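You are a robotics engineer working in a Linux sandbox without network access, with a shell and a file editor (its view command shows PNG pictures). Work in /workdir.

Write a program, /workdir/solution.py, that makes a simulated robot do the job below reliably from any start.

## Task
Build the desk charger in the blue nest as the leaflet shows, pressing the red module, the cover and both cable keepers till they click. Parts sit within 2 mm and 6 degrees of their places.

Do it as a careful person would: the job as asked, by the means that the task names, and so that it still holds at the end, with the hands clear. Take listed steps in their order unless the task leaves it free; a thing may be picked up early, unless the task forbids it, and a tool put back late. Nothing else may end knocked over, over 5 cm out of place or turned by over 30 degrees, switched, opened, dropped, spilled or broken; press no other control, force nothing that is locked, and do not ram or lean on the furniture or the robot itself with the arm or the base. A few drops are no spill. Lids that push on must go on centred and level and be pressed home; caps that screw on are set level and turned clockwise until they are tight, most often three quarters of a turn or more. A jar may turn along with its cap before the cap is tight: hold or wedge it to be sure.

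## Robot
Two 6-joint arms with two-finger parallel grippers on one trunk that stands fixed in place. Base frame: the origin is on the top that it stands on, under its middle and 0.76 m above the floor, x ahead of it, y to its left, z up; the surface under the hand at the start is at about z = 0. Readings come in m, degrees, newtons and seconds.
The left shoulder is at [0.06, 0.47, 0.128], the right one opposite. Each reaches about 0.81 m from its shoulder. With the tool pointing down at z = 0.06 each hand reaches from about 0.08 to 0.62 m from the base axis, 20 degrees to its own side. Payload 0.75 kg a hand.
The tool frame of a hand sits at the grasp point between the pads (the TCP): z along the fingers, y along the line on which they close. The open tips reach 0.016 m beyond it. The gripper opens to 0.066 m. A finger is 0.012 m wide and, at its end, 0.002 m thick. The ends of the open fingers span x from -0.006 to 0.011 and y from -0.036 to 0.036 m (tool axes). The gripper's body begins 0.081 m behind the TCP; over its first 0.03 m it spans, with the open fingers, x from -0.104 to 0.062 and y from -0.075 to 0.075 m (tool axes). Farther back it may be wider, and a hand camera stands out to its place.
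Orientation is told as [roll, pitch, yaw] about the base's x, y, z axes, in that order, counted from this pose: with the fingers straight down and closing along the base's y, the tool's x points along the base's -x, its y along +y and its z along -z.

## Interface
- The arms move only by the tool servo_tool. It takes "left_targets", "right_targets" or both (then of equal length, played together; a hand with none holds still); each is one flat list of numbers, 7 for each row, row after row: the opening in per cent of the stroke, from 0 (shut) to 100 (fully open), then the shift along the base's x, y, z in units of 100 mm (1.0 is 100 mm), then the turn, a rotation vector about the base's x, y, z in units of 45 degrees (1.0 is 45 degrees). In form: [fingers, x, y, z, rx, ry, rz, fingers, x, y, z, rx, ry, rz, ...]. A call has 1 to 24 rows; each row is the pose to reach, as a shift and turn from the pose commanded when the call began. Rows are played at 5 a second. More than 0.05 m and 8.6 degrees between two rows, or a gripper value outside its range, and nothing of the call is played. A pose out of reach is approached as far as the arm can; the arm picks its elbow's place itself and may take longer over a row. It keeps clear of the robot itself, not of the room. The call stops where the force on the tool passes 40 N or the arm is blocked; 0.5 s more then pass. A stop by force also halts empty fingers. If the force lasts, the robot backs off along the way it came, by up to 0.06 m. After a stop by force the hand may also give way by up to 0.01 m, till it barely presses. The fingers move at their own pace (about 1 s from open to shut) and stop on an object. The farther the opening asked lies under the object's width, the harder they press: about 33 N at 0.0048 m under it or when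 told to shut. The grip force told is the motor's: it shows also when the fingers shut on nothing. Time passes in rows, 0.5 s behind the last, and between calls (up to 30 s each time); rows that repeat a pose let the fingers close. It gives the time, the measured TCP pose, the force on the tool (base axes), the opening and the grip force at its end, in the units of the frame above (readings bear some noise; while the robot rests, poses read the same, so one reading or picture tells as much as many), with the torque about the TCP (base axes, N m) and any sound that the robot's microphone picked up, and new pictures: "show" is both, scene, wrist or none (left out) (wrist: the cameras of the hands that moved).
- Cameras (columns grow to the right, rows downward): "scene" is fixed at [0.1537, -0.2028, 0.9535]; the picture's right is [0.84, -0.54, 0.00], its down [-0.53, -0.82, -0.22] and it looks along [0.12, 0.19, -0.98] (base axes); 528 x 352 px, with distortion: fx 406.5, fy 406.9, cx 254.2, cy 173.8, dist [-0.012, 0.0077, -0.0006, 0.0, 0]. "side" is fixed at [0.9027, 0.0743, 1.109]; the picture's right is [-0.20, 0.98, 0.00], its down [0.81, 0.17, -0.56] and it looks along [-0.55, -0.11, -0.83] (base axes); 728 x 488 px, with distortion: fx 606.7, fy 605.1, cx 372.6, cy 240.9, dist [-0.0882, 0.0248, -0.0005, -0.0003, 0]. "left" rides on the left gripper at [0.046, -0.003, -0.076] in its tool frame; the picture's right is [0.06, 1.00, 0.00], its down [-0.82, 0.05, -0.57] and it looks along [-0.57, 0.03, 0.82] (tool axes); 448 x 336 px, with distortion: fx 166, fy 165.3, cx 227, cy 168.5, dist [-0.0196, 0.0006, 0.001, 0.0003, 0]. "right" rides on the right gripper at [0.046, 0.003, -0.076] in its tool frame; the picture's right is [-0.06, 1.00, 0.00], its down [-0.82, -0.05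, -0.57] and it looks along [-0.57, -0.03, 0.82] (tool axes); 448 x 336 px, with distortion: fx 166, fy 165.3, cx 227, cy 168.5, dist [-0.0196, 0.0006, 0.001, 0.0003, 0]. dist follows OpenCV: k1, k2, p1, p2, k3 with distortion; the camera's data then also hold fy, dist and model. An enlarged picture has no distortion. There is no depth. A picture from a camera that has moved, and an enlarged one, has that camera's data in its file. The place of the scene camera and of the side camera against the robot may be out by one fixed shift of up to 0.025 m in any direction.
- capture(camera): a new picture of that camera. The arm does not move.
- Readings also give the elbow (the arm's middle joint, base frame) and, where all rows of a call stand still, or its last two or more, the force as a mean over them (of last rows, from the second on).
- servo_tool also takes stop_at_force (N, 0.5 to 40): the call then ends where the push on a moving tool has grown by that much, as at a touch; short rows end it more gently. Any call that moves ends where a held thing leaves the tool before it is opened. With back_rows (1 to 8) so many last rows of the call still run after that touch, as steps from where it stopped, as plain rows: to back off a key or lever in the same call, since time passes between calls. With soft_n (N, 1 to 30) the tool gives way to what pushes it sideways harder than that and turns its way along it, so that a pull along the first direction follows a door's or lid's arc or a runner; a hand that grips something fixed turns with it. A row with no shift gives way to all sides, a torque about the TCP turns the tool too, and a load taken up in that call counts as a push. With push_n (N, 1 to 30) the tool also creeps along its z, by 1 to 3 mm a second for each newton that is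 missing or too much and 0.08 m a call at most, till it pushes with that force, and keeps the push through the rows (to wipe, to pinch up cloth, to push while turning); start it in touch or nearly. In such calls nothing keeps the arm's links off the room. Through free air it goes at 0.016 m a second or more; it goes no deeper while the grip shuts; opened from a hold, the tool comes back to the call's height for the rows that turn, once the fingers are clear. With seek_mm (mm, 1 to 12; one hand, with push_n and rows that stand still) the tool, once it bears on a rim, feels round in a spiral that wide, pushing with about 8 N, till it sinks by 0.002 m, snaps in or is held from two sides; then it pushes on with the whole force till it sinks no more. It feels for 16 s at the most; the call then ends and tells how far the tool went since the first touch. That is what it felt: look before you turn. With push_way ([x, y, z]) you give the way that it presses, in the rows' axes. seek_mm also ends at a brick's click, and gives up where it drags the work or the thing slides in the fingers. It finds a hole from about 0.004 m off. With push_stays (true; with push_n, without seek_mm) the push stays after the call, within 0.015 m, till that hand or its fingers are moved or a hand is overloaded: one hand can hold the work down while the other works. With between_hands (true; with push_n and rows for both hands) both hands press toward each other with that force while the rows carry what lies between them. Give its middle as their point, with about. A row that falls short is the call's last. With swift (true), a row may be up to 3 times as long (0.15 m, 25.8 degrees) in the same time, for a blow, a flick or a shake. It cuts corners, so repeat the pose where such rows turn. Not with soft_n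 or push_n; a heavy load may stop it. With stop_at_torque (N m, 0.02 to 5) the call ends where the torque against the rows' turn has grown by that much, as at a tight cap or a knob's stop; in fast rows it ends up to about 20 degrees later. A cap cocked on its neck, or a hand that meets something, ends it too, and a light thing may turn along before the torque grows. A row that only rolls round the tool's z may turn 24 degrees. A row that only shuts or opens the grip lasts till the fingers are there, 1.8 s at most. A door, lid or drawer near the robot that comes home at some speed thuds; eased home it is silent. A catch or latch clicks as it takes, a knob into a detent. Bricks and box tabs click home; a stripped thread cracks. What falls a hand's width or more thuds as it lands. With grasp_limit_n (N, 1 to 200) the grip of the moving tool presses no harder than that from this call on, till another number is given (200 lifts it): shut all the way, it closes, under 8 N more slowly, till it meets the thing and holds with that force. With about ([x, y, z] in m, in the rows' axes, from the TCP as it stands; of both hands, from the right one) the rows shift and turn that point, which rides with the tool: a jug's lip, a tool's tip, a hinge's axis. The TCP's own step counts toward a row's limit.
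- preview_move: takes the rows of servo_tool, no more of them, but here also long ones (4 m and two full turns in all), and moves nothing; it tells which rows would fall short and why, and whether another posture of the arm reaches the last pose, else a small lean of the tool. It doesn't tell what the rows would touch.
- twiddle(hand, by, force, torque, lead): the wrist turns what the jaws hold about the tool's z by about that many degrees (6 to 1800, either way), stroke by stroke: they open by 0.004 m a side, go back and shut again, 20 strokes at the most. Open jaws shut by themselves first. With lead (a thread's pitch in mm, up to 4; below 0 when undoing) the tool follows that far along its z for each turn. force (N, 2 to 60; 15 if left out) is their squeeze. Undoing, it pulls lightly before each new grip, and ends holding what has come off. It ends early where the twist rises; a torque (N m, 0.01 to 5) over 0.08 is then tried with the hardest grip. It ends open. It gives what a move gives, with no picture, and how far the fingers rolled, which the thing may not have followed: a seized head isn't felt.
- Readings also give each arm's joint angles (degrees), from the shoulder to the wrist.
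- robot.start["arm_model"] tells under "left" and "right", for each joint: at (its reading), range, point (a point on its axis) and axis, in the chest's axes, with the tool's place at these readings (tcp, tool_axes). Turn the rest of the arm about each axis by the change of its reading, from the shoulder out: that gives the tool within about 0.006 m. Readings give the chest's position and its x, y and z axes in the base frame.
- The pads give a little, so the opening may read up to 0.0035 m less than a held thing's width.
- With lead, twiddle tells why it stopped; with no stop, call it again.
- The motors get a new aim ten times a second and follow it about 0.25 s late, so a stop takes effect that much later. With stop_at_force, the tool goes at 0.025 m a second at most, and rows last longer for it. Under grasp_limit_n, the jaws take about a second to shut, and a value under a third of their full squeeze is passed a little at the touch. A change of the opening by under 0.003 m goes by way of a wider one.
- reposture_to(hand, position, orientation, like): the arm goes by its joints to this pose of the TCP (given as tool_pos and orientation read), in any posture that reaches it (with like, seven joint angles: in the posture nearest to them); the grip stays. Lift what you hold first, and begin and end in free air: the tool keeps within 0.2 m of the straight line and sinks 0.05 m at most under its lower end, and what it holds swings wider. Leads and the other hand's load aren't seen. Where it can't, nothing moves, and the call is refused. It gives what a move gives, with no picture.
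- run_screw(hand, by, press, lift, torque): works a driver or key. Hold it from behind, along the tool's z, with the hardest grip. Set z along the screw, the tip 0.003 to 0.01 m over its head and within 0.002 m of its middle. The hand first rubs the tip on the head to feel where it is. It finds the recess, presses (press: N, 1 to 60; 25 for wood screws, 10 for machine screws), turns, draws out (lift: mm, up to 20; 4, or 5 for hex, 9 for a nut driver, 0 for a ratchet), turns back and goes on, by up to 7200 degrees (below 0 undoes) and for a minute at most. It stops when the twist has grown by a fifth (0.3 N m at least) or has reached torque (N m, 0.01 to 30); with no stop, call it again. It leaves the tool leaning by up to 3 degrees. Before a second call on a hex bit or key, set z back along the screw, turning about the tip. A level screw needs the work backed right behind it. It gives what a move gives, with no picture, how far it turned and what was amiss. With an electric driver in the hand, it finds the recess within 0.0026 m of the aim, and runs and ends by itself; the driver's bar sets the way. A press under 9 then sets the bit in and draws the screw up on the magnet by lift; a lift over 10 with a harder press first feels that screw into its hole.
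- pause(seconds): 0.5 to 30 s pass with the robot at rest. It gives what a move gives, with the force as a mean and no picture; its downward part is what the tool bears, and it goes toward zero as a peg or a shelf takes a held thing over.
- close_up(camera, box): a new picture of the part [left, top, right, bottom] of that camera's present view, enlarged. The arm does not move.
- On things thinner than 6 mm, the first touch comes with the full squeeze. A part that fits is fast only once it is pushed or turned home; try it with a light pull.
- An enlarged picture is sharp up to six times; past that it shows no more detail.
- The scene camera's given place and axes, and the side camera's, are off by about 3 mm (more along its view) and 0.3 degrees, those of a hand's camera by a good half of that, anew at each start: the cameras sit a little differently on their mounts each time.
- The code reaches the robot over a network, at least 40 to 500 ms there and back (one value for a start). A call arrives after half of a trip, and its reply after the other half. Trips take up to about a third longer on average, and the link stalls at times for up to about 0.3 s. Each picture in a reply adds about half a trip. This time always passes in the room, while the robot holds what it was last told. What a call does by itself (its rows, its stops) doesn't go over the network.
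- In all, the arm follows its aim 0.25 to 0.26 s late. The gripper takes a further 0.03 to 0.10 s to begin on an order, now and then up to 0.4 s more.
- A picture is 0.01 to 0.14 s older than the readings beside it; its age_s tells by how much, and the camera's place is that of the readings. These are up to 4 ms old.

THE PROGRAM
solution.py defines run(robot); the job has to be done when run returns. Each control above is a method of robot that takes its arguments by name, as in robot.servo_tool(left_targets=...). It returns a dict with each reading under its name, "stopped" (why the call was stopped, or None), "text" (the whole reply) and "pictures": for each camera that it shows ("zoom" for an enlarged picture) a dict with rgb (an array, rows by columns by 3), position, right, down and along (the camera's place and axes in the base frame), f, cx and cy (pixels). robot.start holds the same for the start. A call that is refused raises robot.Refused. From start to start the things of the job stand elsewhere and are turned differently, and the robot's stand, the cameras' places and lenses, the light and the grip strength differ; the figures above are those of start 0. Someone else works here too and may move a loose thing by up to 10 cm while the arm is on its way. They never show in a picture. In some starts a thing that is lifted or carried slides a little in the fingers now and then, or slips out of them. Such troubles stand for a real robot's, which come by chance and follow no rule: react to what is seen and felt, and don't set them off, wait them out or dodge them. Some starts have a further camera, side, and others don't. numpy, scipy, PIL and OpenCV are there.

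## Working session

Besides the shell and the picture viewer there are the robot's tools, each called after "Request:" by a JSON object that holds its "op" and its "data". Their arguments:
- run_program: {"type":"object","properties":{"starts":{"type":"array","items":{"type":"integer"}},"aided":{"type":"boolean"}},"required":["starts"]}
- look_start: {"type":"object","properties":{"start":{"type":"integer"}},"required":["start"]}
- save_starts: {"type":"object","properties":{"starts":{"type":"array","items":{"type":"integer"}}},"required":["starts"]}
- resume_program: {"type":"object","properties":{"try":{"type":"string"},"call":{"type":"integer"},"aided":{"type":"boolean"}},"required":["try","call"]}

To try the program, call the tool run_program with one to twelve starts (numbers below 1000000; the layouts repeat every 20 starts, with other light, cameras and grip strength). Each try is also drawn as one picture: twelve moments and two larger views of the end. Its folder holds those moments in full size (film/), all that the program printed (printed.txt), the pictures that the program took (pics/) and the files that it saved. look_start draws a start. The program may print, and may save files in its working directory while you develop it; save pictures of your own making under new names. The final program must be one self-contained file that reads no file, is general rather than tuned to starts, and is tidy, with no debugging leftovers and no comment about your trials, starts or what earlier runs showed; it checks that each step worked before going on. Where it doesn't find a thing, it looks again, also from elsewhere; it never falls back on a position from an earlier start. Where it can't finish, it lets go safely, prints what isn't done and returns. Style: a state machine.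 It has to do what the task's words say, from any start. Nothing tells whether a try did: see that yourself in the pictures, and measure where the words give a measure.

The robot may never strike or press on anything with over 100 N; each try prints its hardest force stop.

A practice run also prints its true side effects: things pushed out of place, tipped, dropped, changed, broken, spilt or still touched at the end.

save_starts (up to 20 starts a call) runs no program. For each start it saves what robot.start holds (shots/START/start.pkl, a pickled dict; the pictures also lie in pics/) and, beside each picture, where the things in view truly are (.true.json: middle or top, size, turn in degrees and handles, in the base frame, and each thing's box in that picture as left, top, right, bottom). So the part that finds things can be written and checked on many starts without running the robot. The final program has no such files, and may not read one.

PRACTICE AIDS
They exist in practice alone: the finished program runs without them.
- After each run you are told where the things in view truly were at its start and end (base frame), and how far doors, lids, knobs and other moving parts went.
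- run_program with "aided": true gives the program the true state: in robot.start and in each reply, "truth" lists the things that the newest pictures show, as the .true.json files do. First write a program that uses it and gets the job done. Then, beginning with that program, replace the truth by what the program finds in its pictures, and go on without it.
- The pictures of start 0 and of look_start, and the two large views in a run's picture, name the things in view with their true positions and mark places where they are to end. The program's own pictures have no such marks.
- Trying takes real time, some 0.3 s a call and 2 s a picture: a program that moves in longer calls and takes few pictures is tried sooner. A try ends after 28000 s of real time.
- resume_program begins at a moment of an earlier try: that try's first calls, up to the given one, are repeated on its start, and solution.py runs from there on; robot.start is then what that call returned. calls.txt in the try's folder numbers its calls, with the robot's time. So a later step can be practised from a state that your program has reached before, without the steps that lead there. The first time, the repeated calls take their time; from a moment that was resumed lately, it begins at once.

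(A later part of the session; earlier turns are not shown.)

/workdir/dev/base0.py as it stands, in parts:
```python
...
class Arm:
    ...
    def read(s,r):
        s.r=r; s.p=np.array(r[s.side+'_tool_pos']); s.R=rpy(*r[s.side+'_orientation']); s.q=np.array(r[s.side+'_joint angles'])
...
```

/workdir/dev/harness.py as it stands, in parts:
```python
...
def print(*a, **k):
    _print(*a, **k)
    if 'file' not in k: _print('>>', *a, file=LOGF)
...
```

Request:
{"op": "run_program", "data": {"starts": [1000,1001,1002,1003,1004,1005,1006,1007,1008,1009,1010,1011], "aided": false}}

```text
start 1000: the program ran to its end; ended at 1125 s after 533 calls; force stops 0; side effects: none; picture: runs/033_start1000/film.png
truly, at the start (base frame, m): assembly nest middle [0.19, -0.075, 0.011], turned -76.0 degrees; lower housing middle [0.46, 0.158, 0.021], turned 179.0 degrees; main board middle [0.517, -0.119, 0.018], turned -81.0 degrees; mains inlet middle [0.254, 0.15, 0.011], turned 110.0 degrees; blue port block middle [0.517, -0.065, 0.009], turned 6.0 degrees; orange port block middle [0.362, 0.066, 0.023], turned 162.0 degrees; cooling block middle [0.379, -0.142, 0.021], turned -90.0 degrees; light guide middle [0.277, 0.058, 0.016], turned 4.0 degrees; control module middle [0.202, 0.063, 0.003], turned -66.0 degrees; top cover middle [0.277, -0.224, 0.013], turned 178.0 degrees; cable keeper middle [0.445, -0.027, 0.02], turned -50.0 degrees; cable keeper middle [0.348, -0.014, 0.02], turned 127.0 degrees; kit tray middle [0.395, -0.022, 0.006], turned -90.0 degrees; closing jig middle [0.33, 0.22, 0.021], turned -90.0 degrees; feeder side door middle [0.445, -0.459, 0.271], turned to 0.0 degrees (shut 0.0, open 110.0); torn foam tray middle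 [0.446, -0.294, 0.01], turned -105.0 degrees
truly, at the end (base frame, m): assembly nest middle [0.19, -0.075, 0.011], turned -76.0 degrees; lower housing middle [0.19, -0.075, 0.026], turned -76.0 degrees; main board middle [0.19, -0.075, 0.033], turned -75.0 degrees; mains inlet middle [0.179, -0.028, 0.033], turned -75.0 degrees; blue port block middle [0.215, -0.119, 0.033], turned -76.0 degrees; orange port block middle [0.19, -0.126, 0.033], turned -76.0 degrees; cooling block middle [0.19, -0.074, 0.033], turned 105.0 degrees; light guide middle [0.201, -0.101, 0.036], turned -122.0 degrees; control module middle [0.194, -0.088, 0.035], turned 104.0 degrees; top cover middle [0.19, -0.075, 0.042], turned -76.0 degrees; cable keeper middle [0.183, -0.044, 0.057], turned -76.0 degrees; cable keeper middle [0.189, -0.067, 0.057], turned 104.0 degrees; usb test plug middle [0.203, 0.525, 0.004], turned -90.0 degrees; fitted charger board middle [0.267, 0.436, 0.01], turned -105.0 degrees; charger middle [0.278, 0.433, 0.01], turned -105.0 degrees; fitted charger board middle [0.291, 0.334, 0.01], turned -50.0 degrees
truly, parts that move: feeder side door turns from 0 (shut) to 110 (open) degrees: 0 at the start, 0 to 0 on the way, 0 at the end; direction switch slides from 0 (shut) to 12 (open) mm: 0 at the start, 0 to 0 on the way, 0 at the end; tester power button slides from 0 (shut) to 3 (open) mm: -0 at the start, -0 to -0 on the way, -0 at the end
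The charger is built.
END done 11 calls 533 t=1125 real=2139 cpu=164

start 1001: the program ran to its end; ended at 1049 s after 496 calls; force stops 0; side effects: none; picture: runs/033_start1001/film.png
truly, at the start (base frame, m): assembly nest middle [0.226, -0.028, 0.011], turned -85.0 degrees; lower housing middle [0.457, 0.09, 0.02], turned -90.0 degrees; main board middle [0.455, -0.15, 0.022], turned -90.0 degrees; mains inlet middle [0.515, 0.114, 0.011], turned -129.0 degrees; blue port block middle [0.507, -0.143, 0.011], turned 176.0 degrees; orange port block middle [0.206, -0.152, 0.011], turned -100.0 degrees; cooling block middle [0.275, -0.185, 0.005], turned -129.0 degrees; light guide middle [0.19, 0.098, 0.016], turned -177.0 degrees; control module middle [0.261, 0.133, 0.003], turned 7.0 degrees; top cover middle [0.457, -0.038, 0.018], turned -90.0 degrees; cable keeper middle [0.327, 0.021, 0.02], turned 179.0 degrees; cable keeper middle [0.369, -0.129, 0.02], turned -87.0 degrees; closing jig middle [0.33, 0.22, 0.021], turned -90.0 degrees; screwed charger board middle [0.475, 0.22, 0.02], turned -80.0 degrees; kit tray middle [0.395, -0.022, 0.006], turned -90.0 degrees; fitted charger board middle [0.291, 0.334, 0.01], turned -50.0 degrees
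truly, at the end (base frame, m): assembly nest middle [0.226, -0.028, 0.011], turned -85.0 degrees; lower housing middle [0.226, -0.028, 0.026], turned -85.0 degrees; main board middle [0.226, -0.028, 0.033], turned -85.0 degrees; mains inlet middle [0.221, 0.02, 0.033], turned -85.0 degrees; blue port block middle [0.243, -0.076, 0.033], turned -85.0 degrees; orange port block middle [0.217, -0.078, 0.033], turned -85.0 degrees; cooling block middle [0.225, -0.027, 0.033], turned 95.0 degrees; light guide middle [0.232, -0.054, 0.036], turned -179.0 degrees; control module middle [0.227, -0.041, 0.035], turned 95.0 degrees; top cover middle [0.226, -0.028, 0.042], turned -85.0 degrees; cable keeper middle [0.223, 0.004, 0.057], turned 95.0 degrees; cable keeper middle [0.225, -0.02, 0.057], turned 95.0 degrees; usb test plug middle [0.203, 0.525, 0.004], turned -90.0 degrees; fitted charger board middle [0.267, 0.436, 0.01], turned -105.0 degrees; charger middle [0.278, 0.433, 0.01], turned -105.0 degrees; electric screwdriver middle [0.268, -0.47, 0.02], turned -33.0 degrees
truly, parts that move: feeder side door turns from 0 (shut) to 110 (open) degrees: 0 at the start, 0 to 0 on the way, 0 at the end; direction switch slides from 0 (shut) to 12 (open) mm: 0 at the start, 0 to 0 on the way, 0 at the end
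The charger is built.
END done 11 calls 496 t=1049 real=1955 cpu=137

start 1002: the program ran to its end; ended at 919 s after 445 calls; force stops 0; side effects: none; picture: runs/033_start1002/film.png
truly, at the start (base frame, m): assembly nest middle [0.19, -0.014, 0.011], turned -95.0 degrees; lower housing middle [0.42, 0.107, 0.022], turned -104.0 degrees; main board middle [0.426, -0.16, 0.023], turned -38.0 degrees; mains inlet middle [0.247, 0.112, 0.011], turned -165.0 degrees; blue port block middle [0.316, 0.051, 0.023], turned -9.0 degrees; orange port block middle [0.334, -0.099, 0.023], turned -91.0 degrees; cooling block middle [0.297, -0.211, 0.005], turned -98.0 degrees; light guide middle [0.209, 0.125, 0.016], turned -65.0 degrees; control module middle [0.325, 0.098, 0.018], turned -90.0 degrees; top cover middle [0.457, -0.038, 0.018], turned -90.0 degrees; cable keeper middle [0.494, 0.103, 0.02], turned 88.0 degrees; cable keeper middle [0.395, -0.014, 0.02], turned 84.0 degrees; closing jig middle [0.33, 0.22, 0.021], turned -90.0 degrees; kit tray middle [0.395, -0.022, 0.006], turned -90.0 degrees; screwed charger board middle [0.475, 0.22, 0.02], turned -80.0 degrees; feeder side door middle [0.445, -0.459, 0.271], turned to 0.0 degrees (shut 0.0, open 110.0)
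truly, at the end (base frame, m): assembly nest middle [0.19, -0.014, 0.011], turned -95.0 degrees; lower housing middle [0.191, -0.015, 0.026], turned 85.0 degrees; main board middle [0.191, -0.015, 0.033], turned 85.0 degrees; mains inlet middle [0.186, -0.064, 0.033], turned 85.0 degrees; blue port block middle [0.182, 0.035, 0.033], turned 85.0 degrees; orange port block middle [0.208, 0.032, 0.033], turned 85.0 degrees; cooling block middle [0.191, -0.016, 0.033], turned -95.0 degrees; light guide middle [0.189, 0.013, 0.036], turned -77.0 degrees; control module middle [0.192, -0.002, 0.035], turned 84.0 degrees; top cover middle [0.191, -0.015, 0.042], turned 85.0 degrees; cable keeper middle [0.19, -0.023, 0.057], turned 85.0 degrees; cable keeper middle [0.188, -0.047, 0.057], turned 85.0 degrees; usb test plug middle [0.203, 0.525, 0.004], turned -90.0 degrees; electric screwdriver middle [0.268, -0.47, 0.02], turned -33.0 degrees; charger middle [0.278, 0.433, 0.01], turned -105.0 degrees; tester power button middle [0.244, 0.575, 0.027], slid to -0.0 (shut 0.0, open 0.003)
truly, parts that move: feeder side door turns from 0 (shut) to 110 (open) degrees: 0 at the start, 0 to 0 on the way, 0 at the end; direction switch slides from 0 (shut) to 12 (open) mm: 0 at the start, 0 to 0 on the way, 0 at the end; tester power button slides from 0 (shut) to 3 (open) mm: -0 at the start, -0 to -0 on the way, -0 at the end
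The charger is built.
END done 11 calls 445 t=919 real=2173 cpu=133

start 1003: the program ran to its end; ended at 1036 s after 528 calls; force stops 0; side effects: none; picture: runs/033_start1003/film.png
truly, at the start (base frame, m): assembly nest middle [0.17, -0.093, 0.011], turned 160.0 degrees; lower housing middle [0.457, -0.01, 0.02], turned -90.0 degrees; main board middle [0.455, -0.25, 0.022], turned -90.0 degrees; mains inlet middle [0.437, 0.086, 0.011], turned -178.0 degrees; blue port block middle [0.384, -0.232, 0.023], turned 130.0 degrees; orange port block middle [0.371, -0.272, 0.023], turned 117.0 degrees; cooling block middle [0.521, 0.049, 0.005], turned -2.0 degrees; light guide middle [0.22, -0.257, 0.016], turned -73.0 degrees; control module middle [0.325, -0.002, 0.018], turned -90.0 degrees; top cover middle [0.457, -0.138, 0.018], turned -90.0 degrees; cable keeper middle [0.512, -0.251, 0.007], turned 164.0 degrees; cable keeper middle [0.262, -0.271, 0.008], turned -48.0 degrees; closing jig middle [0.33, 0.12, 0.021], turned -90.0 degrees; screwed charger board middle [0.475, 0.12, 0.02], turned -80.0 degrees; fitted charger board middle [0.291, 0.234, 0.01], turned -50.0 degrees; charger middle [0.3, 0.242, 0.01], turned -50.0 degrees
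truly, at the end (base frame, m): assembly nest middle [0.17, -0.093, 0.011], turned 160.0 degrees; lower housing middle [0.17, -0.093, 0.026], turned -20.0 degrees; main board middle [0.171, -0.093, 0.033], turned -20.0 degrees; mains inlet middle [0.125, -0.076, 0.033], turned -20.0 degrees; blue port block middle [0.221, -0.097, 0.033], turned -20.0 degrees; orange port block middle [0.212, -0.122, 0.033], turned -20.0 degrees; cooling block middle [0.17, -0.093, 0.033], turned 160.0 degrees; light guide middle [0.197, -0.098, 0.036], turned 173.0 degrees; control module middle [0.183, -0.097, 0.035], turned 159.0 degrees; top cover middle [0.17, -0.093, 0.042], turned -20.0 degrees; cable keeper middle [0.14, -0.082, 0.057], turned -20.0 degrees; cable keeper middle [0.163, -0.09, 0.057], turned -20.0 degrees; usb test plug middle [0.203, 0.425, 0.004], turned -90.0 degrees; tester power button middle [0.244, 0.475, 0.027], slid to -0.0 (shut 0.0, open 0.003); test button middle [0.244, 0.522, 0.027], slid to -0.0 (shut 0.0, open 0.003); fitted charger board middle [0.267, 0.336, 0.01], turned -105.0 degrees
truly, parts that move: tester power button slides from 0 (shut) to 3 (open) mm: -0 at the start, -0 to -0 on the way, -0 at the end; test button slides from 0 (shut) to 3 (open) mm: -0 at the start, -0 to -0 on the way, -0 at the end
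The charger is built.
END done 11 calls 528 t=1036 real=1962 cpu=151

start 1004: the program ran to its end; ended at 970 s after 489 calls; force stops 0; side effects: none; picture: runs/033_start1004/film.png
truly, at the start (base frame, m): assembly nest middle [0.184, -0.033, 0.011], turned -160.0 degrees; lower housing middle [0.457, 0.09, 0.02], turned -90.0 degrees; main board middle [0.47, -0.164, 0.023], turned -178.0 degrees; mains inlet middle [0.346, 0.147, 0.023], turned -65.0 degrees; blue port block middle [0.376, -0.173, 0.023], turned -24.0 degrees; orange port block middle [0.315, -0.219, 0.009], turned 99.0 degrees; cooling block middle [0.388, -0.055, 0.017], turned -63.0 degrees; light guide middle [0.278, 0.137, 0.016], turned 123.0 degrees; control module middle [0.225, 0.091, 0.003], turned -155.0 degrees; top cover middle [0.457, -0.038, 0.018], turned -90.0 degrees; cable keeper middle [0.232, -0.148, 0.008], turned -111.0 degrees; cable keeper middle [0.413, 0.203, 0.008], turned 65.0 degrees; kit tray middle [0.395, -0.022, 0.006], turned -90.0 degrees; closing jig middle [0.33, 0.22, 0.021], turned -90.0 degrees; screwed charger board middle [0.475, 0.22, 0.02], turned -80.0 degrees; torn foam tray middle [0.446, -0.294, 0.01], turned -105.0 degrees
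truly, at the end (base frame, m): assembly nest middle [0.152, -0.057, 0.011], turned -160.0 degrees; lower housing middle [0.152, -0.058, 0.026], turned 20.0 degrees; main board middle [0.152, -0.057, 0.033], turned 19.0 degrees; mains inlet middle [0.106, -0.074, 0.033], turned 19.0 degrees; blue port block middle [0.194, -0.029, 0.033], turned 19.0 degrees; orange port block middle [0.202, -0.054, 0.033], turned 19.0 degrees; cooling block middle [0.151, -0.058, 0.033], turned -161.0 degrees; light guide middle [0.177, -0.045, 0.036], turned 63.0 degrees; control module middle [0.165, -0.053, 0.035], turned -161.0 degrees; top cover middle [0.152, -0.058, 0.042], turned 19.0 degrees; cable keeper middle [0.144, -0.06, 0.057], turned -161.0 degrees; cable keeper middle [0.122, -0.068, 0.057], turned 20.0 degrees; usb test plug middle [0.203, 0.525, 0.004], turned -90.0 degrees; fitted charger board middle [0.267, 0.436, 0.01], turned -105.0 degrees; electric screwdriver middle [0.268, -0.47, 0.02], turned -33.0 degrees; charger middle [0.278, 0.433, 0.01], turned -105.0 degrees
truly, parts that move: feeder side door turns from 0 (shut) to 110 (open) degrees: 0 at the start, 0 to 0 on the way, 0 at the end
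The charger is built.
END done 11 calls 489 t=970 real=2032 cpu=159

start 1005: the program ran to its end; ended at 1055 s after 493 calls; force stops 0; side effects: none; picture: runs/033_start1005/film.png
truly, at the start (base frame, m): assembly nest middle [0.188, -0.106, 0.011], turned -112.0 degrees; lower housing middle [0.446, -0.02, 0.022], turned -16.0 degrees; main board middle [0.455, -0.25, 0.022], turned -90.0 degrees; mains inlet middle [0.414, 0.086, 0.011], turned -151.0 degrees; blue port block middle [0.262, -0.266, 0.011], turned 136.0 degrees; orange port block middle [0.521, -0.161, 0.011], turned 145.0 degrees; cooling block middle [0.385, -0.157, 0.017], turned -18.0 degrees; light guide middle [0.22, 0.042, 0.016], turned -46.0 degrees; control module middle [0.27, -0.08, 0.003], turned -12.0 degrees; top cover middle [0.457, -0.138, 0.018], turned -90.0 degrees; cable keeper middle [0.534, 0.102, 0.008], turned 161.0 degrees; cable keeper middle [0.266, -0.375, 0.008], turned 106.0 degrees; closing jig middle [0.33, 0.12, 0.021], turned -90.0 degrees; screwed charger board middle [0.475, 0.12, 0.02], turned -80.0 degrees; fitted charger board middle [0.291, 0.234, 0.01], turned -50.0 degrees; charger middle [0.3, 0.242, 0.01], turned -50.0 degrees
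truly, at the end (base frame, m): assembly nest middle [0.188, -0.106, 0.011], turned -112.0 degrees; lower housing middle [0.188, -0.107, 0.026], turned 68.0 degrees; main board middle [0.188, -0.107, 0.033], turned 68.0 degrees; mains inlet middle [0.169, -0.152, 0.033], turned 68.0 degrees; blue port block middle [0.194, -0.057, 0.033], turned 68.0 degrees; orange port block middle [0.218, -0.067, 0.033], turned 68.0 degrees; cooling block middle [0.188, -0.109, 0.033], turned -112.0 degrees; light guide middle [0.194, -0.081, 0.036], turned -91.0 degrees; control module middle [0.193, -0.095, 0.035], turned -112.0 degrees; top cover middle [0.188, -0.107, 0.042], turned 68.0 degrees; cable keeper middle [0.176, -0.137, 0.057], turned 68.0 degrees; cable keeper middle [0.185, -0.114, 0.057], turned -112.0 degrees; usb test plug middle [0.203, 0.425, 0.004], turned -90.0 degrees; tester power button middle [0.244, 0.475, 0.027], slid to -0.0 (shut 0.0, open 0.003); test button middle [0.244, 0.522, 0.027], slid to -0.0 (shut 0.0, open 0.003); fitted charger board middle [0.267, 0.336, 0.01], turned -105.0 degrees
truly, parts that move: feeder side door turns from 0 (shut) to 110 (open) degrees: 0 at the start, 0 to 0 on the way, 0 at the end; tester power button slides from 0 (shut) to 3 (open) mm: -0 at the start, -0 to -0 on the way, -0 at the end; test button slides from 0 (shut) to 3 (open) mm: -0 at the start, -0 to -0 on the way, -0 at the end
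The charger is built.
END done 11 calls 493 t=1055 real=1963 cpu=143

start 1006: the program ran to its end; ended at 889 s after 436 calls; force stops 0; side effects: none; picture: runs/033_start1006/film.png
truly, at the start (base frame, m): assembly nest middle [0.188, 0.125, 0.011], turned 29.0 degrees; lower housing middle [0.442, 0.213, 0.022], turned 48.0 degrees; main board middle [0.427, -0.034, 0.023], turned -3.0 degrees; mains inlet middle [0.332, 0.147, 0.023], turned 129.0 degrees; blue port block middle [0.296, 0.016, 0.023], turned -15.0 degrees; orange port block middle [0.52, 0.098, 0.011], turned 177.0 degrees; cooling block middle [0.265, -0.06, 0.005], turned -172.0 degrees; light guide middle [0.528, 0.187, 0.016], turned -79.0 degrees; control module middle [0.27, 0.237, 0.003], turned 180.0 degrees; top cover middle [0.457, 0.062, 0.018], turned -90.0 degrees; cable keeper middle [0.52, -0.006, 0.008], turned -153.0 degrees; cable keeper middle [0.397, 0.068, 0.02], turned 58.0 degrees; closing jig middle [0.33, 0.32, 0.021], turned -90.0 degrees; screwed charger board middle [0.475, 0.32, 0.02], turned -80.0 degrees; kit tray middle [0.395, 0.078, 0.006], turned -90.0 degrees; screwed charger board middle [0.49, 0.41, 0.02], turned -110.0 degrees
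truly, at the end (base frame, m): assembly nest middle [0.188, 0.125, 0.011], turned 29.0 degrees; lower housing middle [0.188, 0.125, 0.026], turned 30.0 degrees; main board middle [0.188, 0.125, 0.033], turned 30.0 degrees; mains inlet middle [0.146, 0.101, 0.033], turned 29.0 degrees; blue port block middle [0.224, 0.16, 0.033], turned 29.0 degrees; orange port block middle [0.237, 0.137, 0.033], turned 29.0 degrees; cooling block middle [0.187, 0.125, 0.033], turned -151.0 degrees; light guide middle [0.209, 0.142, 0.036], turned 22.0 degrees; control module middle [0.2, 0.132, 0.035], turned -151.0 degrees; top cover middle [0.188, 0.125, 0.042], turned 29.0 degrees; cable keeper middle [0.181, 0.121, 0.057], turned 29.0 degrees; cable keeper middle [0.16, 0.109, 0.057], turned -151.0 degrees; electric screwdriver middle [0.268, -0.37, 0.02], turned -33.0 degrees; fitted charger board middle [0.291, 0.434, 0.01], turned -50.0 degrees; usb test plug middle [0.203, 0.625, 0.004], turned -90.0 degrees
truly, parts that move: feeder side door turns from 0 (shut) to 110 (open) degrees: 0 at the start, 0 to 0 on the way, 0 at the end; direction switch slides from 0 (shut) to 12 (open) mm: 0 at the start, 0 to 0 on the way, 0 at the end
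The charger is built.
END done 11 calls 436 t=889 real=1979 cpu=142

start 1007: the program ran to its end; ended at 992 s after 469 calls; force stops 0; side effects: none; picture: runs/033_start1007/film.png
truly, at the start (base frame, m): assembly nest middle [0.179, -0.134, 0.011], turned 105.0 degrees; lower housing middle [0.457, 0.04, 0.02], turned -90.0 degrees; main board middle [0.308, -0.26, 0.02], turned -28.0 degrees; mains inlet middle [0.222, 0.046, 0.011], turned -92.0 degrees; blue port block middle [0.345, -0.148, 0.023], turned -165.0 degrees; orange port block middle [0.346, -0.082, 0.023], turned -73.0 degrees; cooling block middle [0.506, -0.225, 0.012], turned 180.0 degrees; light guide middle [0.177, 0.031, 0.016], turned 112.0 degrees; control module middle [0.325, 0.048, 0.018], turned -90.0 degrees; top cover middle [0.457, -0.088, 0.018], turned -90.0 degrees; cable keeper middle [0.275, 0.092, 0.008], turned 34.0 degrees; cable keeper middle [0.469, -0.186, 0.019], turned -88.0 degrees; closing jig middle [0.33, 0.17, 0.021], turned -90.0 degrees; kit tray middle [0.395, -0.072, 0.006], turned -90.0 degrees; screwed charger board middle [0.475, 0.17, 0.02], turned -80.0 degrees; feeder side door middle [0.445, -0.509, 0.271], turned to 0.0 degrees (shut 0.0, open 110.0)
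truly, at the end (base frame, m): assembly nest middle [0.179, -0.134, 0.011], turned 104.0 degrees; lower housing middle [0.179, -0.134, 0.026], turned -76.0 degrees; main board middle [0.179, -0.134, 0.033], turned -76.0 degrees; mains inlet middle [0.167, -0.086, 0.033], turned -75.0 degrees; blue port block middle [0.204, -0.178, 0.033], turned -75.0 degrees; orange port block middle [0.179, -0.184, 0.033], turned -76.0 degrees; cooling block middle [0.179, -0.132, 0.033], turned -76.0 degrees; light guide middle [0.189, -0.159, 0.036], turned -77.0 degrees; control module middle [0.182, -0.146, 0.035], turned -76.0 degrees; top cover middle [0.179, -0.134, 0.042], turned -75.0 degrees; cable keeper middle [0.177, -0.126, 0.057], turned -75.0 degrees; cable keeper middle [0.171, -0.103, 0.057], turned 105.0 degrees; usb test plug middle [0.203, 0.475, 0.004], turned -90.0 degrees; fitted charger board middle [0.267, 0.386, 0.01], turned -105.0 degrees; tester power button middle [0.244, 0.525, 0.027], slid to -0.0 (shut 0.0, open 0.003); charger middle [0.278, 0.383, 0.01], turned -105.0 degrees
truly, parts that move: feeder side door turns from 0 (shut) to 110 (open) degrees: 0 at the start, 0 to 0 on the way, 0 at the end; direction switch slides from 0 (shut) to 12 (open) mm: 0 at the start, 0 to 0 on the way, 0 at the end; tester power button slides from 0 (shut) to 3 (open) mm: -0 at the start, -0 to -0 on the way, -0 at the end
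The charger is built.
END done 11 calls 469 t=992 real=2379 cpu=138

start 1008: the program ran to its end; ended at 881 s after 474 calls; force stops 0; side effects: none; picture: runs/033_start1008/film.png
truly, at the start (base frame, m): assembly nest middle [0.186, 0.089, 0.011], turned 20.0 degrees; lower housing middle [0.472, 0.19, 0.022], turned 1.0 degrees; main board middle [0.364, 0.127, 0.023], turned 177.0 degrees; mains inlet middle [0.348, 0.232, 0.023], turned -118.0 degrees; blue port block middle [0.354, -0.027, 0.023], turned 78.0 degrees; orange port block middle [0.519, -0.021, 0.011], turned -155.0 degrees; cooling block middle [0.199, -0.157, 0.005], turned -64.0 degrees; light guide middle [0.272, -0.006, 0.006], turned 90.0 degrees; control module middle [0.436, 0.272, 0.003], turned -164.0 degrees; top cover middle [0.457, 0.062, 0.018], turned -90.0 degrees; cable keeper middle [0.264, 0.221, 0.008], turned -68.0 degrees; cable keeper middle [0.379, -0.064, 0.02], turned 71.0 degrees; closing jig middle [0.33, 0.32, 0.021], turned -90.0 degrees; screwed charger board middle [0.475, 0.32, 0.02], turned -80.0 degrees; screwed charger board middle [0.49, 0.41, 0.02], turned -110.0 degrees; fitted charger board middle [0.291, 0.434, 0.01], turned -50.0 degrees
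truly, at the end (base frame, m): assembly nest middle [0.186, 0.089, 0.011], turned 21.0 degrees; lower housing middle [0.186, 0.089, 0.026], turned 21.0 degrees; main board middle [0.186, 0.089, 0.033], turned 20.0 degrees; mains inlet middle [0.14, 0.072, 0.033], turned 21.0 degrees; blue port block middle [0.227, 0.118, 0.033], turned 21.0 degrees; orange port block middle [0.236, 0.094, 0.033], turned 21.0 degrees; cooling block middle [0.185, 0.089, 0.033], turned -160.0 degrees; light guide middle [0.21, 0.102, 0.036], turned -10.0 degrees; control module middle [0.198, 0.094, 0.035], turned -160.0 degrees; top cover middle [0.186, 0.089, 0.042], turned 21.0 degrees; cable keeper middle [0.178, 0.086, 0.057], turned 21.0 degrees; cable keeper middle [0.156, 0.078, 0.057], turned 21.0 degrees; electric screwdriver middle [0.268, -0.37, 0.02], turned -33.0 degrees; fitted charger board middle [0.291, 0.434, 0.01], turned -50.0 degrees; usb test plug middle [0.203, 0.625, 0.004], turned -90.0 degrees; fitted charger board middle [0.267, 0.536, 0.01], turned -105.0 degrees
truly, parts that move: feeder side door turns from 0 (shut) to 110 (open) degrees: 0 at the start, 0 to 0 on the way, 0 at the end; direction switch slides from 0 (shut) to 12 (open) mm: 0 at the start, 0 to 0 on the way, 0 at the end
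The charger is built.
END done 11 calls 474 t=881 real=2214 cpu=149

start 1009: the program ran to its end; ended at 1046 s after 537 calls; force stops 0; side effects: none; picture: runs/033_start1009/film.png
truly, at the start (base frame, m): assembly nest middle [0.182, 0.048, 0.011], turned -84.0 degrees; lower housing middle [0.457, 0.19, 0.02], turned -90.0 degrees; main board middle [0.455, -0.05, 0.022], turned -90.0 degrees; mains inlet middle [0.515, -0.073, 0.011], turned -63.0 degrees; blue port block middle [0.34, 0.096, 0.023], turned -159.0 degrees; orange port block middle [0.376, 0.138, 0.023], turned -13.0 degrees; cooling block middle [0.379, -0.042, 0.021], turned -90.0 degrees; light guide middle [0.194, 0.237, 0.016], turned -78.0 degrees; control module middle [0.409, 0.303, 0.003], turned -143.0 degrees; top cover middle [0.457, 0.062, 0.018], turned -90.0 degrees; cable keeper middle [0.237, 0.316, 0.008], turned 63.0 degrees; cable keeper middle [0.343, -0.077, 0.02], turned -147.0 degrees; torn foam tray middle [0.446, -0.194, 0.01], turned -105.0 degrees; kit tray middle [0.395, 0.078, 0.006], turned -90.0 degrees; feeder side door middle [0.445, -0.359, 0.271], turned to 0.0 degrees (shut 0.0, open 110.0); closing jig middle [0.33, 0.32, 0.021], turned -90.0 degrees
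truly, at the end (base frame, m): assembly nest middle [0.182, 0.048, 0.011], turned -84.0 degrees; lower housing middle [0.182, 0.047, 0.026], turned -84.0 degrees; main board middle [0.182, 0.047, 0.033], turned -84.0 degrees; mains inlet middle [0.177, 0.096, 0.033], turned -85.0 degrees; blue port block middle [0.199, 0.0, 0.033], turned -85.0 degrees; orange port block middle [0.173, -0.003, 0.033], turned -85.0 degrees; cooling block middle [0.182, 0.049, 0.033], turned 96.0 degrees; light guide middle [0.188, 0.021, 0.036], turned -85.0 degrees; control module middle [0.183, 0.034, 0.035], turned 95.0 degrees; top cover middle [0.182, 0.047, 0.042], turned -85.0 degrees; cable keeper middle [0.181, 0.055, 0.057], turned 95.0 degrees; cable keeper middle [0.179, 0.079, 0.057], turned -85.0 degrees; electric screwdriver middle [0.268, -0.37, 0.02], turned -33.0 degrees
truly, parts that move: feeder side door turns from 0 (shut) to 110 (open) degrees: 0 at the start, 0 to 0 on the way, 0 at the end
main board: something is in the way of the fingers
The charger is built.
END done 11 calls 537 t=1046 real=2026 cpu=153

start 1010: the program ran to its end; ended at 1047 s after 494 calls; force stops 0; side effects: none; picture: runs/033_start1010/film.png
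truly, at the start (base frame, m): assembly nest middle [0.188, -0.068, 0.011], turned -63.0 degrees; lower housing middle [0.457, 0.04, 0.02], turned -90.0 degrees; main board middle [0.426, -0.2, 0.023], turned 38.0 degrees; mains inlet middle [0.345, 0.005, 0.023], turned 60.0 degrees; blue port block middle [0.295, -0.269, 0.011], turned -133.0 degrees; orange port block middle [0.23, 0.087, 0.011], turned -11.0 degrees; cooling block middle [0.522, -0.214, 0.005], turned 166.0 degrees; light guide middle [0.307, -0.314, 0.016], turned -9.0 degrees; control module middle [0.523, -0.171, 0.003], turned 158.0 degrees; top cover middle [0.457, -0.088, 0.018], turned -90.0 degrees; cable keeper middle [0.282, -0.193, 0.007], turned -148.0 degrees; cable keeper middle [0.268, 0.072, 0.008], turned 142.0 degrees; closing jig middle [0.33, 0.17, 0.021], turned -90.0 degrees; kit tray middle [0.395, -0.072, 0.006], turned -90.0 degrees; screwed charger board middle [0.475, 0.17, 0.02], turned -80.0 degrees; feeder side door middle [0.445, -0.509, 0.271], turned to 0.0 degrees (shut 0.0, open 110.0)
truly, at the end (base frame, m): assembly nest middle [0.188, -0.068, 0.011], turned -63.0 degrees; lower housing middle [0.189, -0.068, 0.026], turned -63.0 degrees; main board middle [0.189, -0.068, 0.033], turned -63.0 degrees; mains inlet middle [0.167, -0.024, 0.033], turned -63.0 degrees; blue port block middle [0.222, -0.106, 0.033], turned -63.0 degrees; orange port block middle [0.199, -0.117, 0.033], turned -63.0 degrees; cooling block middle [0.188, -0.066, 0.033], turned 117.0 degrees; light guide middle [0.204, -0.09, 0.036], turned 20.0 degrees; control module middle [0.195, -0.079, 0.035], turned 117.0 degrees; top cover middle [0.189, -0.068, 0.042], turned -63.0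 degrees; cable keeper middle [0.174, -0.039, 0.057], turned 117.0 degrees; cable keeper middle [0.185, -0.061, 0.057], turned -63.0 degrees; usb test plug middle [0.203, 0.475, 0.004], turned -90.0 degrees; fitted charger board middle [0.267, 0.386, 0.01], turned -105.0 degrees; tester power button middle [0.244, 0.525, 0.027], slid to -0.0 (shut 0.0, open 0.003); charger middle [0.278, 0.383, 0.01], turned -105.0 degrees
truly, parts that move: feeder side door turns from 0 (shut) to 110 (open) degrees: 0 at the start, 0 to 0 on the way, 0 at the end; tester power button slides from 0 (shut) to 3 (open) mm: -0 at the start, -0 to -0 on the way, -0 at the end; test button slides from 0 (shut) to 3 (open) mm: -0 at the start, -0 to -0 on the way, -0 at the end; direction switch slides from 0 (shut) to 12 (open) mm: 0 at the start, 0 to 0 on the way, 0 at the end
The charger is built.
END done 11 calls 494 t=1047 real=2497 cpu=146

start 1011: the program ran to its end; ended at 1067 s after 475 calls; force stops 0; side effects: none; picture: runs/033_start1011/film.png
truly, at the start (base frame, m): assembly nest middle [0.195, 0.067, 0.011], turned 174.0 degrees; lower housing middle [0.435, 0.219, 0.022], turned 178.0 degrees; main board middle [0.455, -0.05, 0.022], turned -90.0 degrees; mains inlet middle [0.227, 0.198, 0.011], turned -109.0 degrees; blue port block middle [0.365, 0.003, 0.023], turned -26.0 degrees; orange port block middle [0.518, -0.057, 0.011], turned 20.0 degrees; cooling block middle [0.27, -0.098, 0.005], turned -150.0 degrees; light guide middle [0.269, -0.034, 0.006], turned 90.0 degrees; control module middle [0.213, 0.25, 0.003], turned -116.0 degrees; top cover middle [0.457, 0.062, 0.018], turned -90.0 degrees; cable keeper middle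 [0.218, -0.093, 0.008], turned 174.0 degrees; cable keeper middle [0.399, 0.114, 0.02], turned 168.0 degrees; closing jig middle [0.33, 0.32, 0.021], turned -90.0 degrees; torn foam tray middle [0.446, -0.194, 0.01], turned -105.0 degrees; kit tray middle [0.395, 0.078, 0.006], turned -90.0 degrees; screwed charger board middle [0.475, 0.32, 0.02], turned -80.0 degrees
truly, at the end (base frame, m): assembly nest middle [0.195, 0.067, 0.011], turned 174.0 degrees; lower housing middle [0.195, 0.066, 0.026], turned -6.0 degrees; main board middle [0.196, 0.066, 0.033], turned -6.0 degrees; mains inlet middle [0.147, 0.071, 0.033], turned -5.0 degrees; blue port block middle [0.245, 0.075, 0.033], turned -5.0 degrees; orange port block middle [0.242, 0.049, 0.033], turned -5.0 degrees; cooling block middle [0.195, 0.067, 0.033], turned 174.0 degrees; light guide middle [0.223, 0.067, 0.036], turned 24.0 degrees; control module middle [0.209, 0.065, 0.035], turned 174.0 degrees; top cover middle [0.195, 0.066, 0.042], turned -5.0 degrees; cable keeper middle [0.187, 0.067, 0.057], turned 175.0 degrees; cable keeper middle [0.163, 0.069, 0.057], turned -5.0 degrees; electric screwdriver middle [0.268, -0.37, 0.02], turned -33.0 degrees; fitted charger board middle [0.291, 0.434, 0.01], turned -50.0 degrees
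truly, parts that move: feeder side door turns from 0 (shut) to 110 (open) degrees: 0 at the start, 0 to 0 on the way, 0 at the end; direction switch slides from 0 (shut) to 12 (open) mm: 0 at the start, 0 to 0 on the way, 0 at the end; counter reset button slides from 0 (shut) to 3 (open) mm: -0 at the start, -0 to -0 on the way, -0 at the end
The charger is built.
END done 11 calls 475 t=1067 real=2273 cpu=147
```

```bash
cd /workdir; for d in runs/033_*; do echo "$d snaps=$(grep -c 'SOUND.*snap' $d/log.txt) other=$(grep SOUND $d/log.txt | grep -vc snap) stops=$(grep -c STOPPED $d/log.txt) picks=$(grep -c 'STATE.* pick ' $d/log.txt) inserts=$(grep -c 'STATE.* insert ' $d/log.txt) press=$(grep -c 'STATE.* press ' $d/log.txt) search=$(grep -c 'STATE.* search ' $d/log.txt) recover=$(grep -c 'STATE.* recover ' $d/log.txt)"; done; grep -n "nest \[" runs/033_start1004/log.txt | head; grep -n "SOUND" runs/033_start1004/log.txt; ls runs/033_start1004; grep -n -B12 -A12 '>> main board' runs/033_start1009/log.txt | cut -c1-190
```

```text
runs/033_start1000 snaps=4 other=0 stops=0 picks=15 inserts=15 press=0 search=0 recover=0
runs/033_start1001 snaps=4 other=0 stops=0 picks=13 inserts=18 press=0 search=0 recover=0
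runs/033_start1002 snaps=4 other=0 stops=0 picks=12 inserts=12 press=0 search=0 recover=0
runs/033_start1003 snaps=4 other=0 stops=0 picks=15 inserts=14 press=0 search=0 recover=0
runs/033_start1004 snaps=4 other=0 stops=0 picks=13 inserts=14 press=0 search=0 recover=0
runs/033_start1005 snaps=4 other=0 stops=0 picks=14 inserts=13 press=0 search=0 recover=0
runs/033_start1006 snaps=4 other=0 stops=0 picks=11 inserts=13 press=0 search=1 recover=0
runs/033_start1007 snaps=4 other=0 stops=0 picks=12 inserts=15 press=0 search=0 recover=0
runs/033_start1008 snaps=4 other=0 stops=0 picks=13 inserts=18 press=0 search=0 recover=0
runs/033_start1009 snaps=4 other=0 stops=0 picks=14 inserts=19 press=0 search=1 recover=1
runs/033_start1010 snaps=4 other=0 stops=0 picks=14 inserts=17 press=0 search=0 recover=0
runs/033_start1011 snaps=4 other=0 stops=0 picks=12 inserts=16 press=0 search=1 recover=0
7:   nest [192.24 -19.71  10.5 ] moved [ 6.92 -0.05  0.    0.   -0.    1.06]
13:   nest [162.54 -44.18  10.48] moved [-29.17 -23.3   -0.02  -0.     0.    -0.62]
87:   nest [161.56 -61.4   10.5 ] moved [-1.5  -7.11 -0.06  0.02 -0.02  2.22]
93:   nest [164.26 -65.61  10.51] moved [ 1.55 -5.65  0.01  0.   -0.    2.54]
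351:   SOUND 254 {'heard': 'snap'}
627:   SOUND 414 {'heard': 'snap'}
676:   SOUND 442 {'heard': 'snap'}
724:   SOUND 476 {'heard': 'snap'}
calls.txt
film
film.png
log.txt
moves.txt
pics
printed.txt
solution.py
v
98-   misfit [124.23 262.22 -10.34   0.19   0.19  -5.69]
99-STATE 85 main board choose t=175 real=339
100-   plan 0.49 right w 21.8 final lean 15/15 tip [-21.05  -0.     5.2 ] goal [184.49  47.26  22.87]
101-STATE 85 main board pick t=175 real=339
102-     mv 86 r free to [455.62 -31.82  66.65] miss [-1.41  0.36 -0.23] F [-0.3 -0.2 -0.4] w 31.0
103-   track 0087 BOARD OK sup [0.59 0.59] inn [-0.1   0.37  0.32 -0.02  0.3  -0.08] z 0.9
104-     mv 88 r free to [457.39 -30.28  53.72] miss [0.12 1.62 2.68] F [1.3 0.8 1.1] w 31.0
105-     mv 89 r free to [456.67 -31.71  51.48] miss [-0.6   0.19  0.44] F [-6.6 -8.1 -1.3] w 31.0
106-     mv 90 r free to [458.5  -29.79  40.38] miss [1.16 2.11 5.34] F [12.2 11.6  4.9] w 30.8
107-     mv 91 r free to [458.29 -29.99  40.27] miss [0.95 1.91 5.22] F [-2.3 -3.   1.8] w 31.0
108-     mv 92 r free to [458.16 -30.28  40.47] miss [0.83 1.63 5.43] F [-2.2 -1.   2.7] w 31.0
109-     mv 93 r free to [458.27 -30.28  40.17] miss [0.93 1.63 5.13] F [8.8 9.7 3.5] w 30.4
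110:>> main board: something is in the way of the fingers
111-STATE 93 main board recover t=191 real=370
112-     mv 94 r cont to [457.64 -30.81  65.77] miss [-0.63 -0.53 -4.4 ] F [-0.1 -1.4 -3.5] w 30.8
113-STATE 94 main board review t=193 real=375
114-     mv 96 r free to [-114.03 -377.68  202.89] miss [-0.1  -1.31  0.82] F [ 1.8 -1.5 -1.8] w 30.8
115-   track top TRAY OK sup [0.75] inn [-0.84  0.41  3.37  0.02  0.14  0.25] z 1.8
116-   nest [183.25  47.45  10.44] moved [-0.63 -0.39  0.   -0.    0.   -0.14]
117-     mv 106 l free to [180.58  71.23 173.7 ] miss [ 2.16 -0.77 -0.41] F [ 0.2  1.2 -1.1] w 65.9
118-   nest [183.33  47.04  10.45] moved [ 0.08 -0.41  0.01 -0.    0.    0.03]
119-STATE 107 main board inspect t=208 real=406
120-     mv 108 l free to [179.87  55.8   98.96] miss [-1.47 -0.93  1.2 ] F [ 1.3 -1.2  1.9] w 65.9
121-   track 0109 HOUSING OK sup [0.75 0.75] inn [-0.86 -0.89  0.45  0.11  0.2  -0.03] z 1.9
122-   track 0109 NEST OK sup [0.88] inn [-0.26 -0.56 -0.37 -0.13  0.26 -0.05] z 1.9
```

View /workdir/runs/033_start1004/film.png

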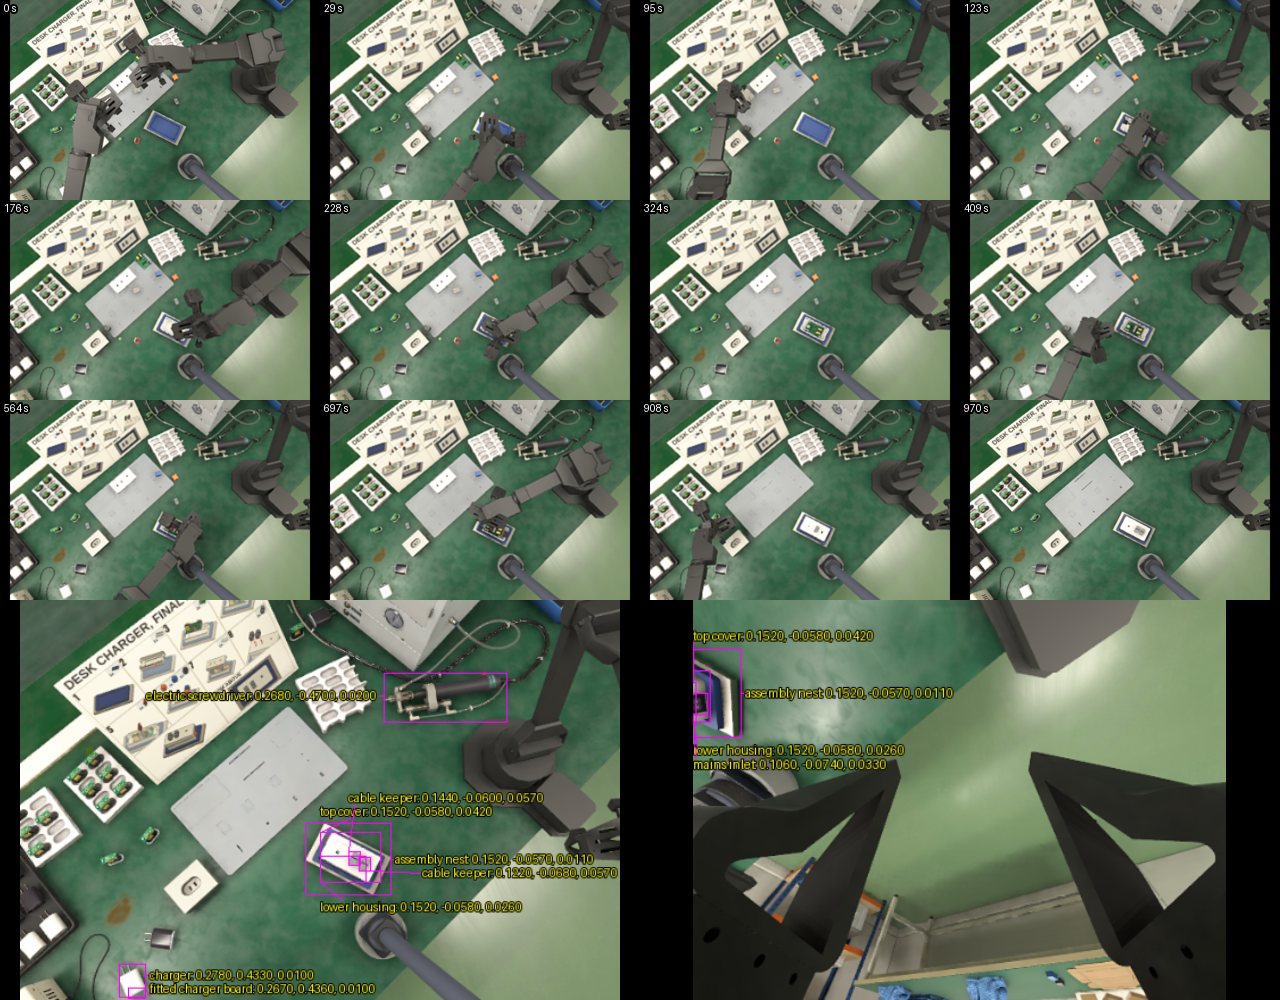

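```bash
cd /workdir; cat > dev/lint.py <<'EOF'
import ast,glob,collections,sys
code=''.join(open(f).read() for f in sorted(glob.glob('/workdir/src/*.py')))
t=ast.parse(code)
st,ld=collections.Counter(),collections.Counter()
for n in ast.walk(t):
    if isinstance(n,ast.Attribute): (st if isinstance(n.ctx,ast.Store) else ld)[n.attr]+=1
    elif isinstance(n,ast.Name): (st if isinstance(n.ctx,ast.Store) else ld)[n.id]+=1
    elif isinstance(n,(ast.FunctionDef,ast.ClassDef)): st[n.name]+=1
    elif isinstance(n,ast.alias): st[n.asname or n.name]+=1
print('never read:',[k for k in st if not ld[k]])
for f in ast.walk(t):
    if isinstance(f,ast.FunctionDef):
        names=[n for n in ast.walk(f) if isinstance(n,ast.Name)]
        loaded={n.id for n in names if isinstance(n.ctx,ast.Load)}
        un={n.id for n in names if isinstance(n.ctx,ast.Store)}|{a.arg for a in f.args.args}
        un=un-loaded-{'_'}
        if un: print('unused in',f.name,un)
print('no doc:',[f.name for f in ast.walk(t) if isinstance(f,(ast.FunctionDef,ast.ClassDef)) and not ast.get_docstring(f) and f.end_lineno-f.lineno>3 and f.name!='__init__'])
L=[len(l) for l in code.split('\n')]
print('lines',len(L),'>120:',sum(l>120 for l in L),'>125:',sum(l>125 for l in L),'>130:',sum(l>130 for l in L),'max',max(L))
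EOF
python dev/lint.py; grep -n "\.origin\|faces\b" src/[a-j]*.py | cut -c1-150; grep -ln "\.origin" dev/*.py; python -c "import black" ; python -c "import yapf"; python -c "import autopep8"
```

```text
never read: ['__call__', '_']
unused in sample {'self'}
unused in opening {'self'}
no doc: ['housing_solids', 'board_solids', 'cover_solids', 'block_kind', 'distinct', 'Camera', 'prepare', 'sample_edges', 'sample_faces', 'fill_grid', 'residual', 'fitted', 'sighted', '__call__', 'forward', 'inverse', 'take', 'draw', 'cheapest', 'travel', 'picture', 'enter', 'run', 'after_trouble', 'survey', 'choose', 'pick', 'check_hold', 'put_down', 'let_go', 'check', 'accept', 'give_up', 'penalties']
lines 2558 >120: 74 >125: 48 >130: 21 max 142
src/b_model.py:55:    """Solids laid over one another in order, with samples of the edges and faces that result."""
src/b_model.py:70:        self.sample_faces(spacing * 1.5)
src/b_model.py:115:        self.origin = rows[keep, 14:]
src/b_model.py:117:    def sample_faces(self, spacing):
src/b_model.py:118:        points, normals, faces = [], [], []
src/b_model.py:127:                faces.append(np.full(len(k), s * 1000 + face))
src/b_model.py:128:        points, normals, faces = np.vstack(points), np.vstack(normals), np.concatenate(faces)
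src/c_parts.py:86:    faces: for each axis along which the fingers may close, where the two faces are and
src/c_parts.py:93:    def __init__(self, solids, spacing, cell, rests=(Z,), stands=(Z,), turns=1, faces=None, anchors=(), waist=None, contrast=1.0):
src/c_parts.py:95:        self.rests, self.stands, self.faces, self.anchors, self.contrast = rests, stands, faces, anchors, contrast
src/c_parts.py:112:                faces={0: (-9.05, 9.05, [(-half, half, 0, 21)]), 1: (-half, half, [(-9, 4, 0, 21), (7.7, 9, 0, 21)]),
src/c_parts.py:119:HOUSING = Kind(housing_solids(), 2.0, 0.6, faces={1: (-29, 29, [(-50, 50, 0, 20)])},
src/c_parts.py:122:             faces={0: (-31.85, -10.15, [(-5.4, 5.4, 2, 21)]), 1: (-10.9, 10.9, [(-24.5, -13.5, 2, 20.5)])})
src/c_parts.py:129:COVER = Kind(cover_solids(), 2.0, 0.6, faces={1: (-29, 29, [(-50, 50, 3, 18)])}, anchors=[(0, 0, 10)])
src/h_plan.py:158:        for axis, (low, high, patches, *risk) in kind.faces.items():
dev/fake.py
dev/tune.py
dev/tune2.pyTraceback (most recent call last):
  File "<string>", line 1, in <module>
    import black
ModuleNotFoundError: No module named 'black'
Traceback (most recent call last):
  File "<string>", line 1, in <module>
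    import yapf
ModuleNotFoundError: No module named 'yapf'
Traceback (most recent call last):
  File "<string>", line 1, in <module>
    import autopep8
ModuleNotFoundError: No module named 'autopep8'
```

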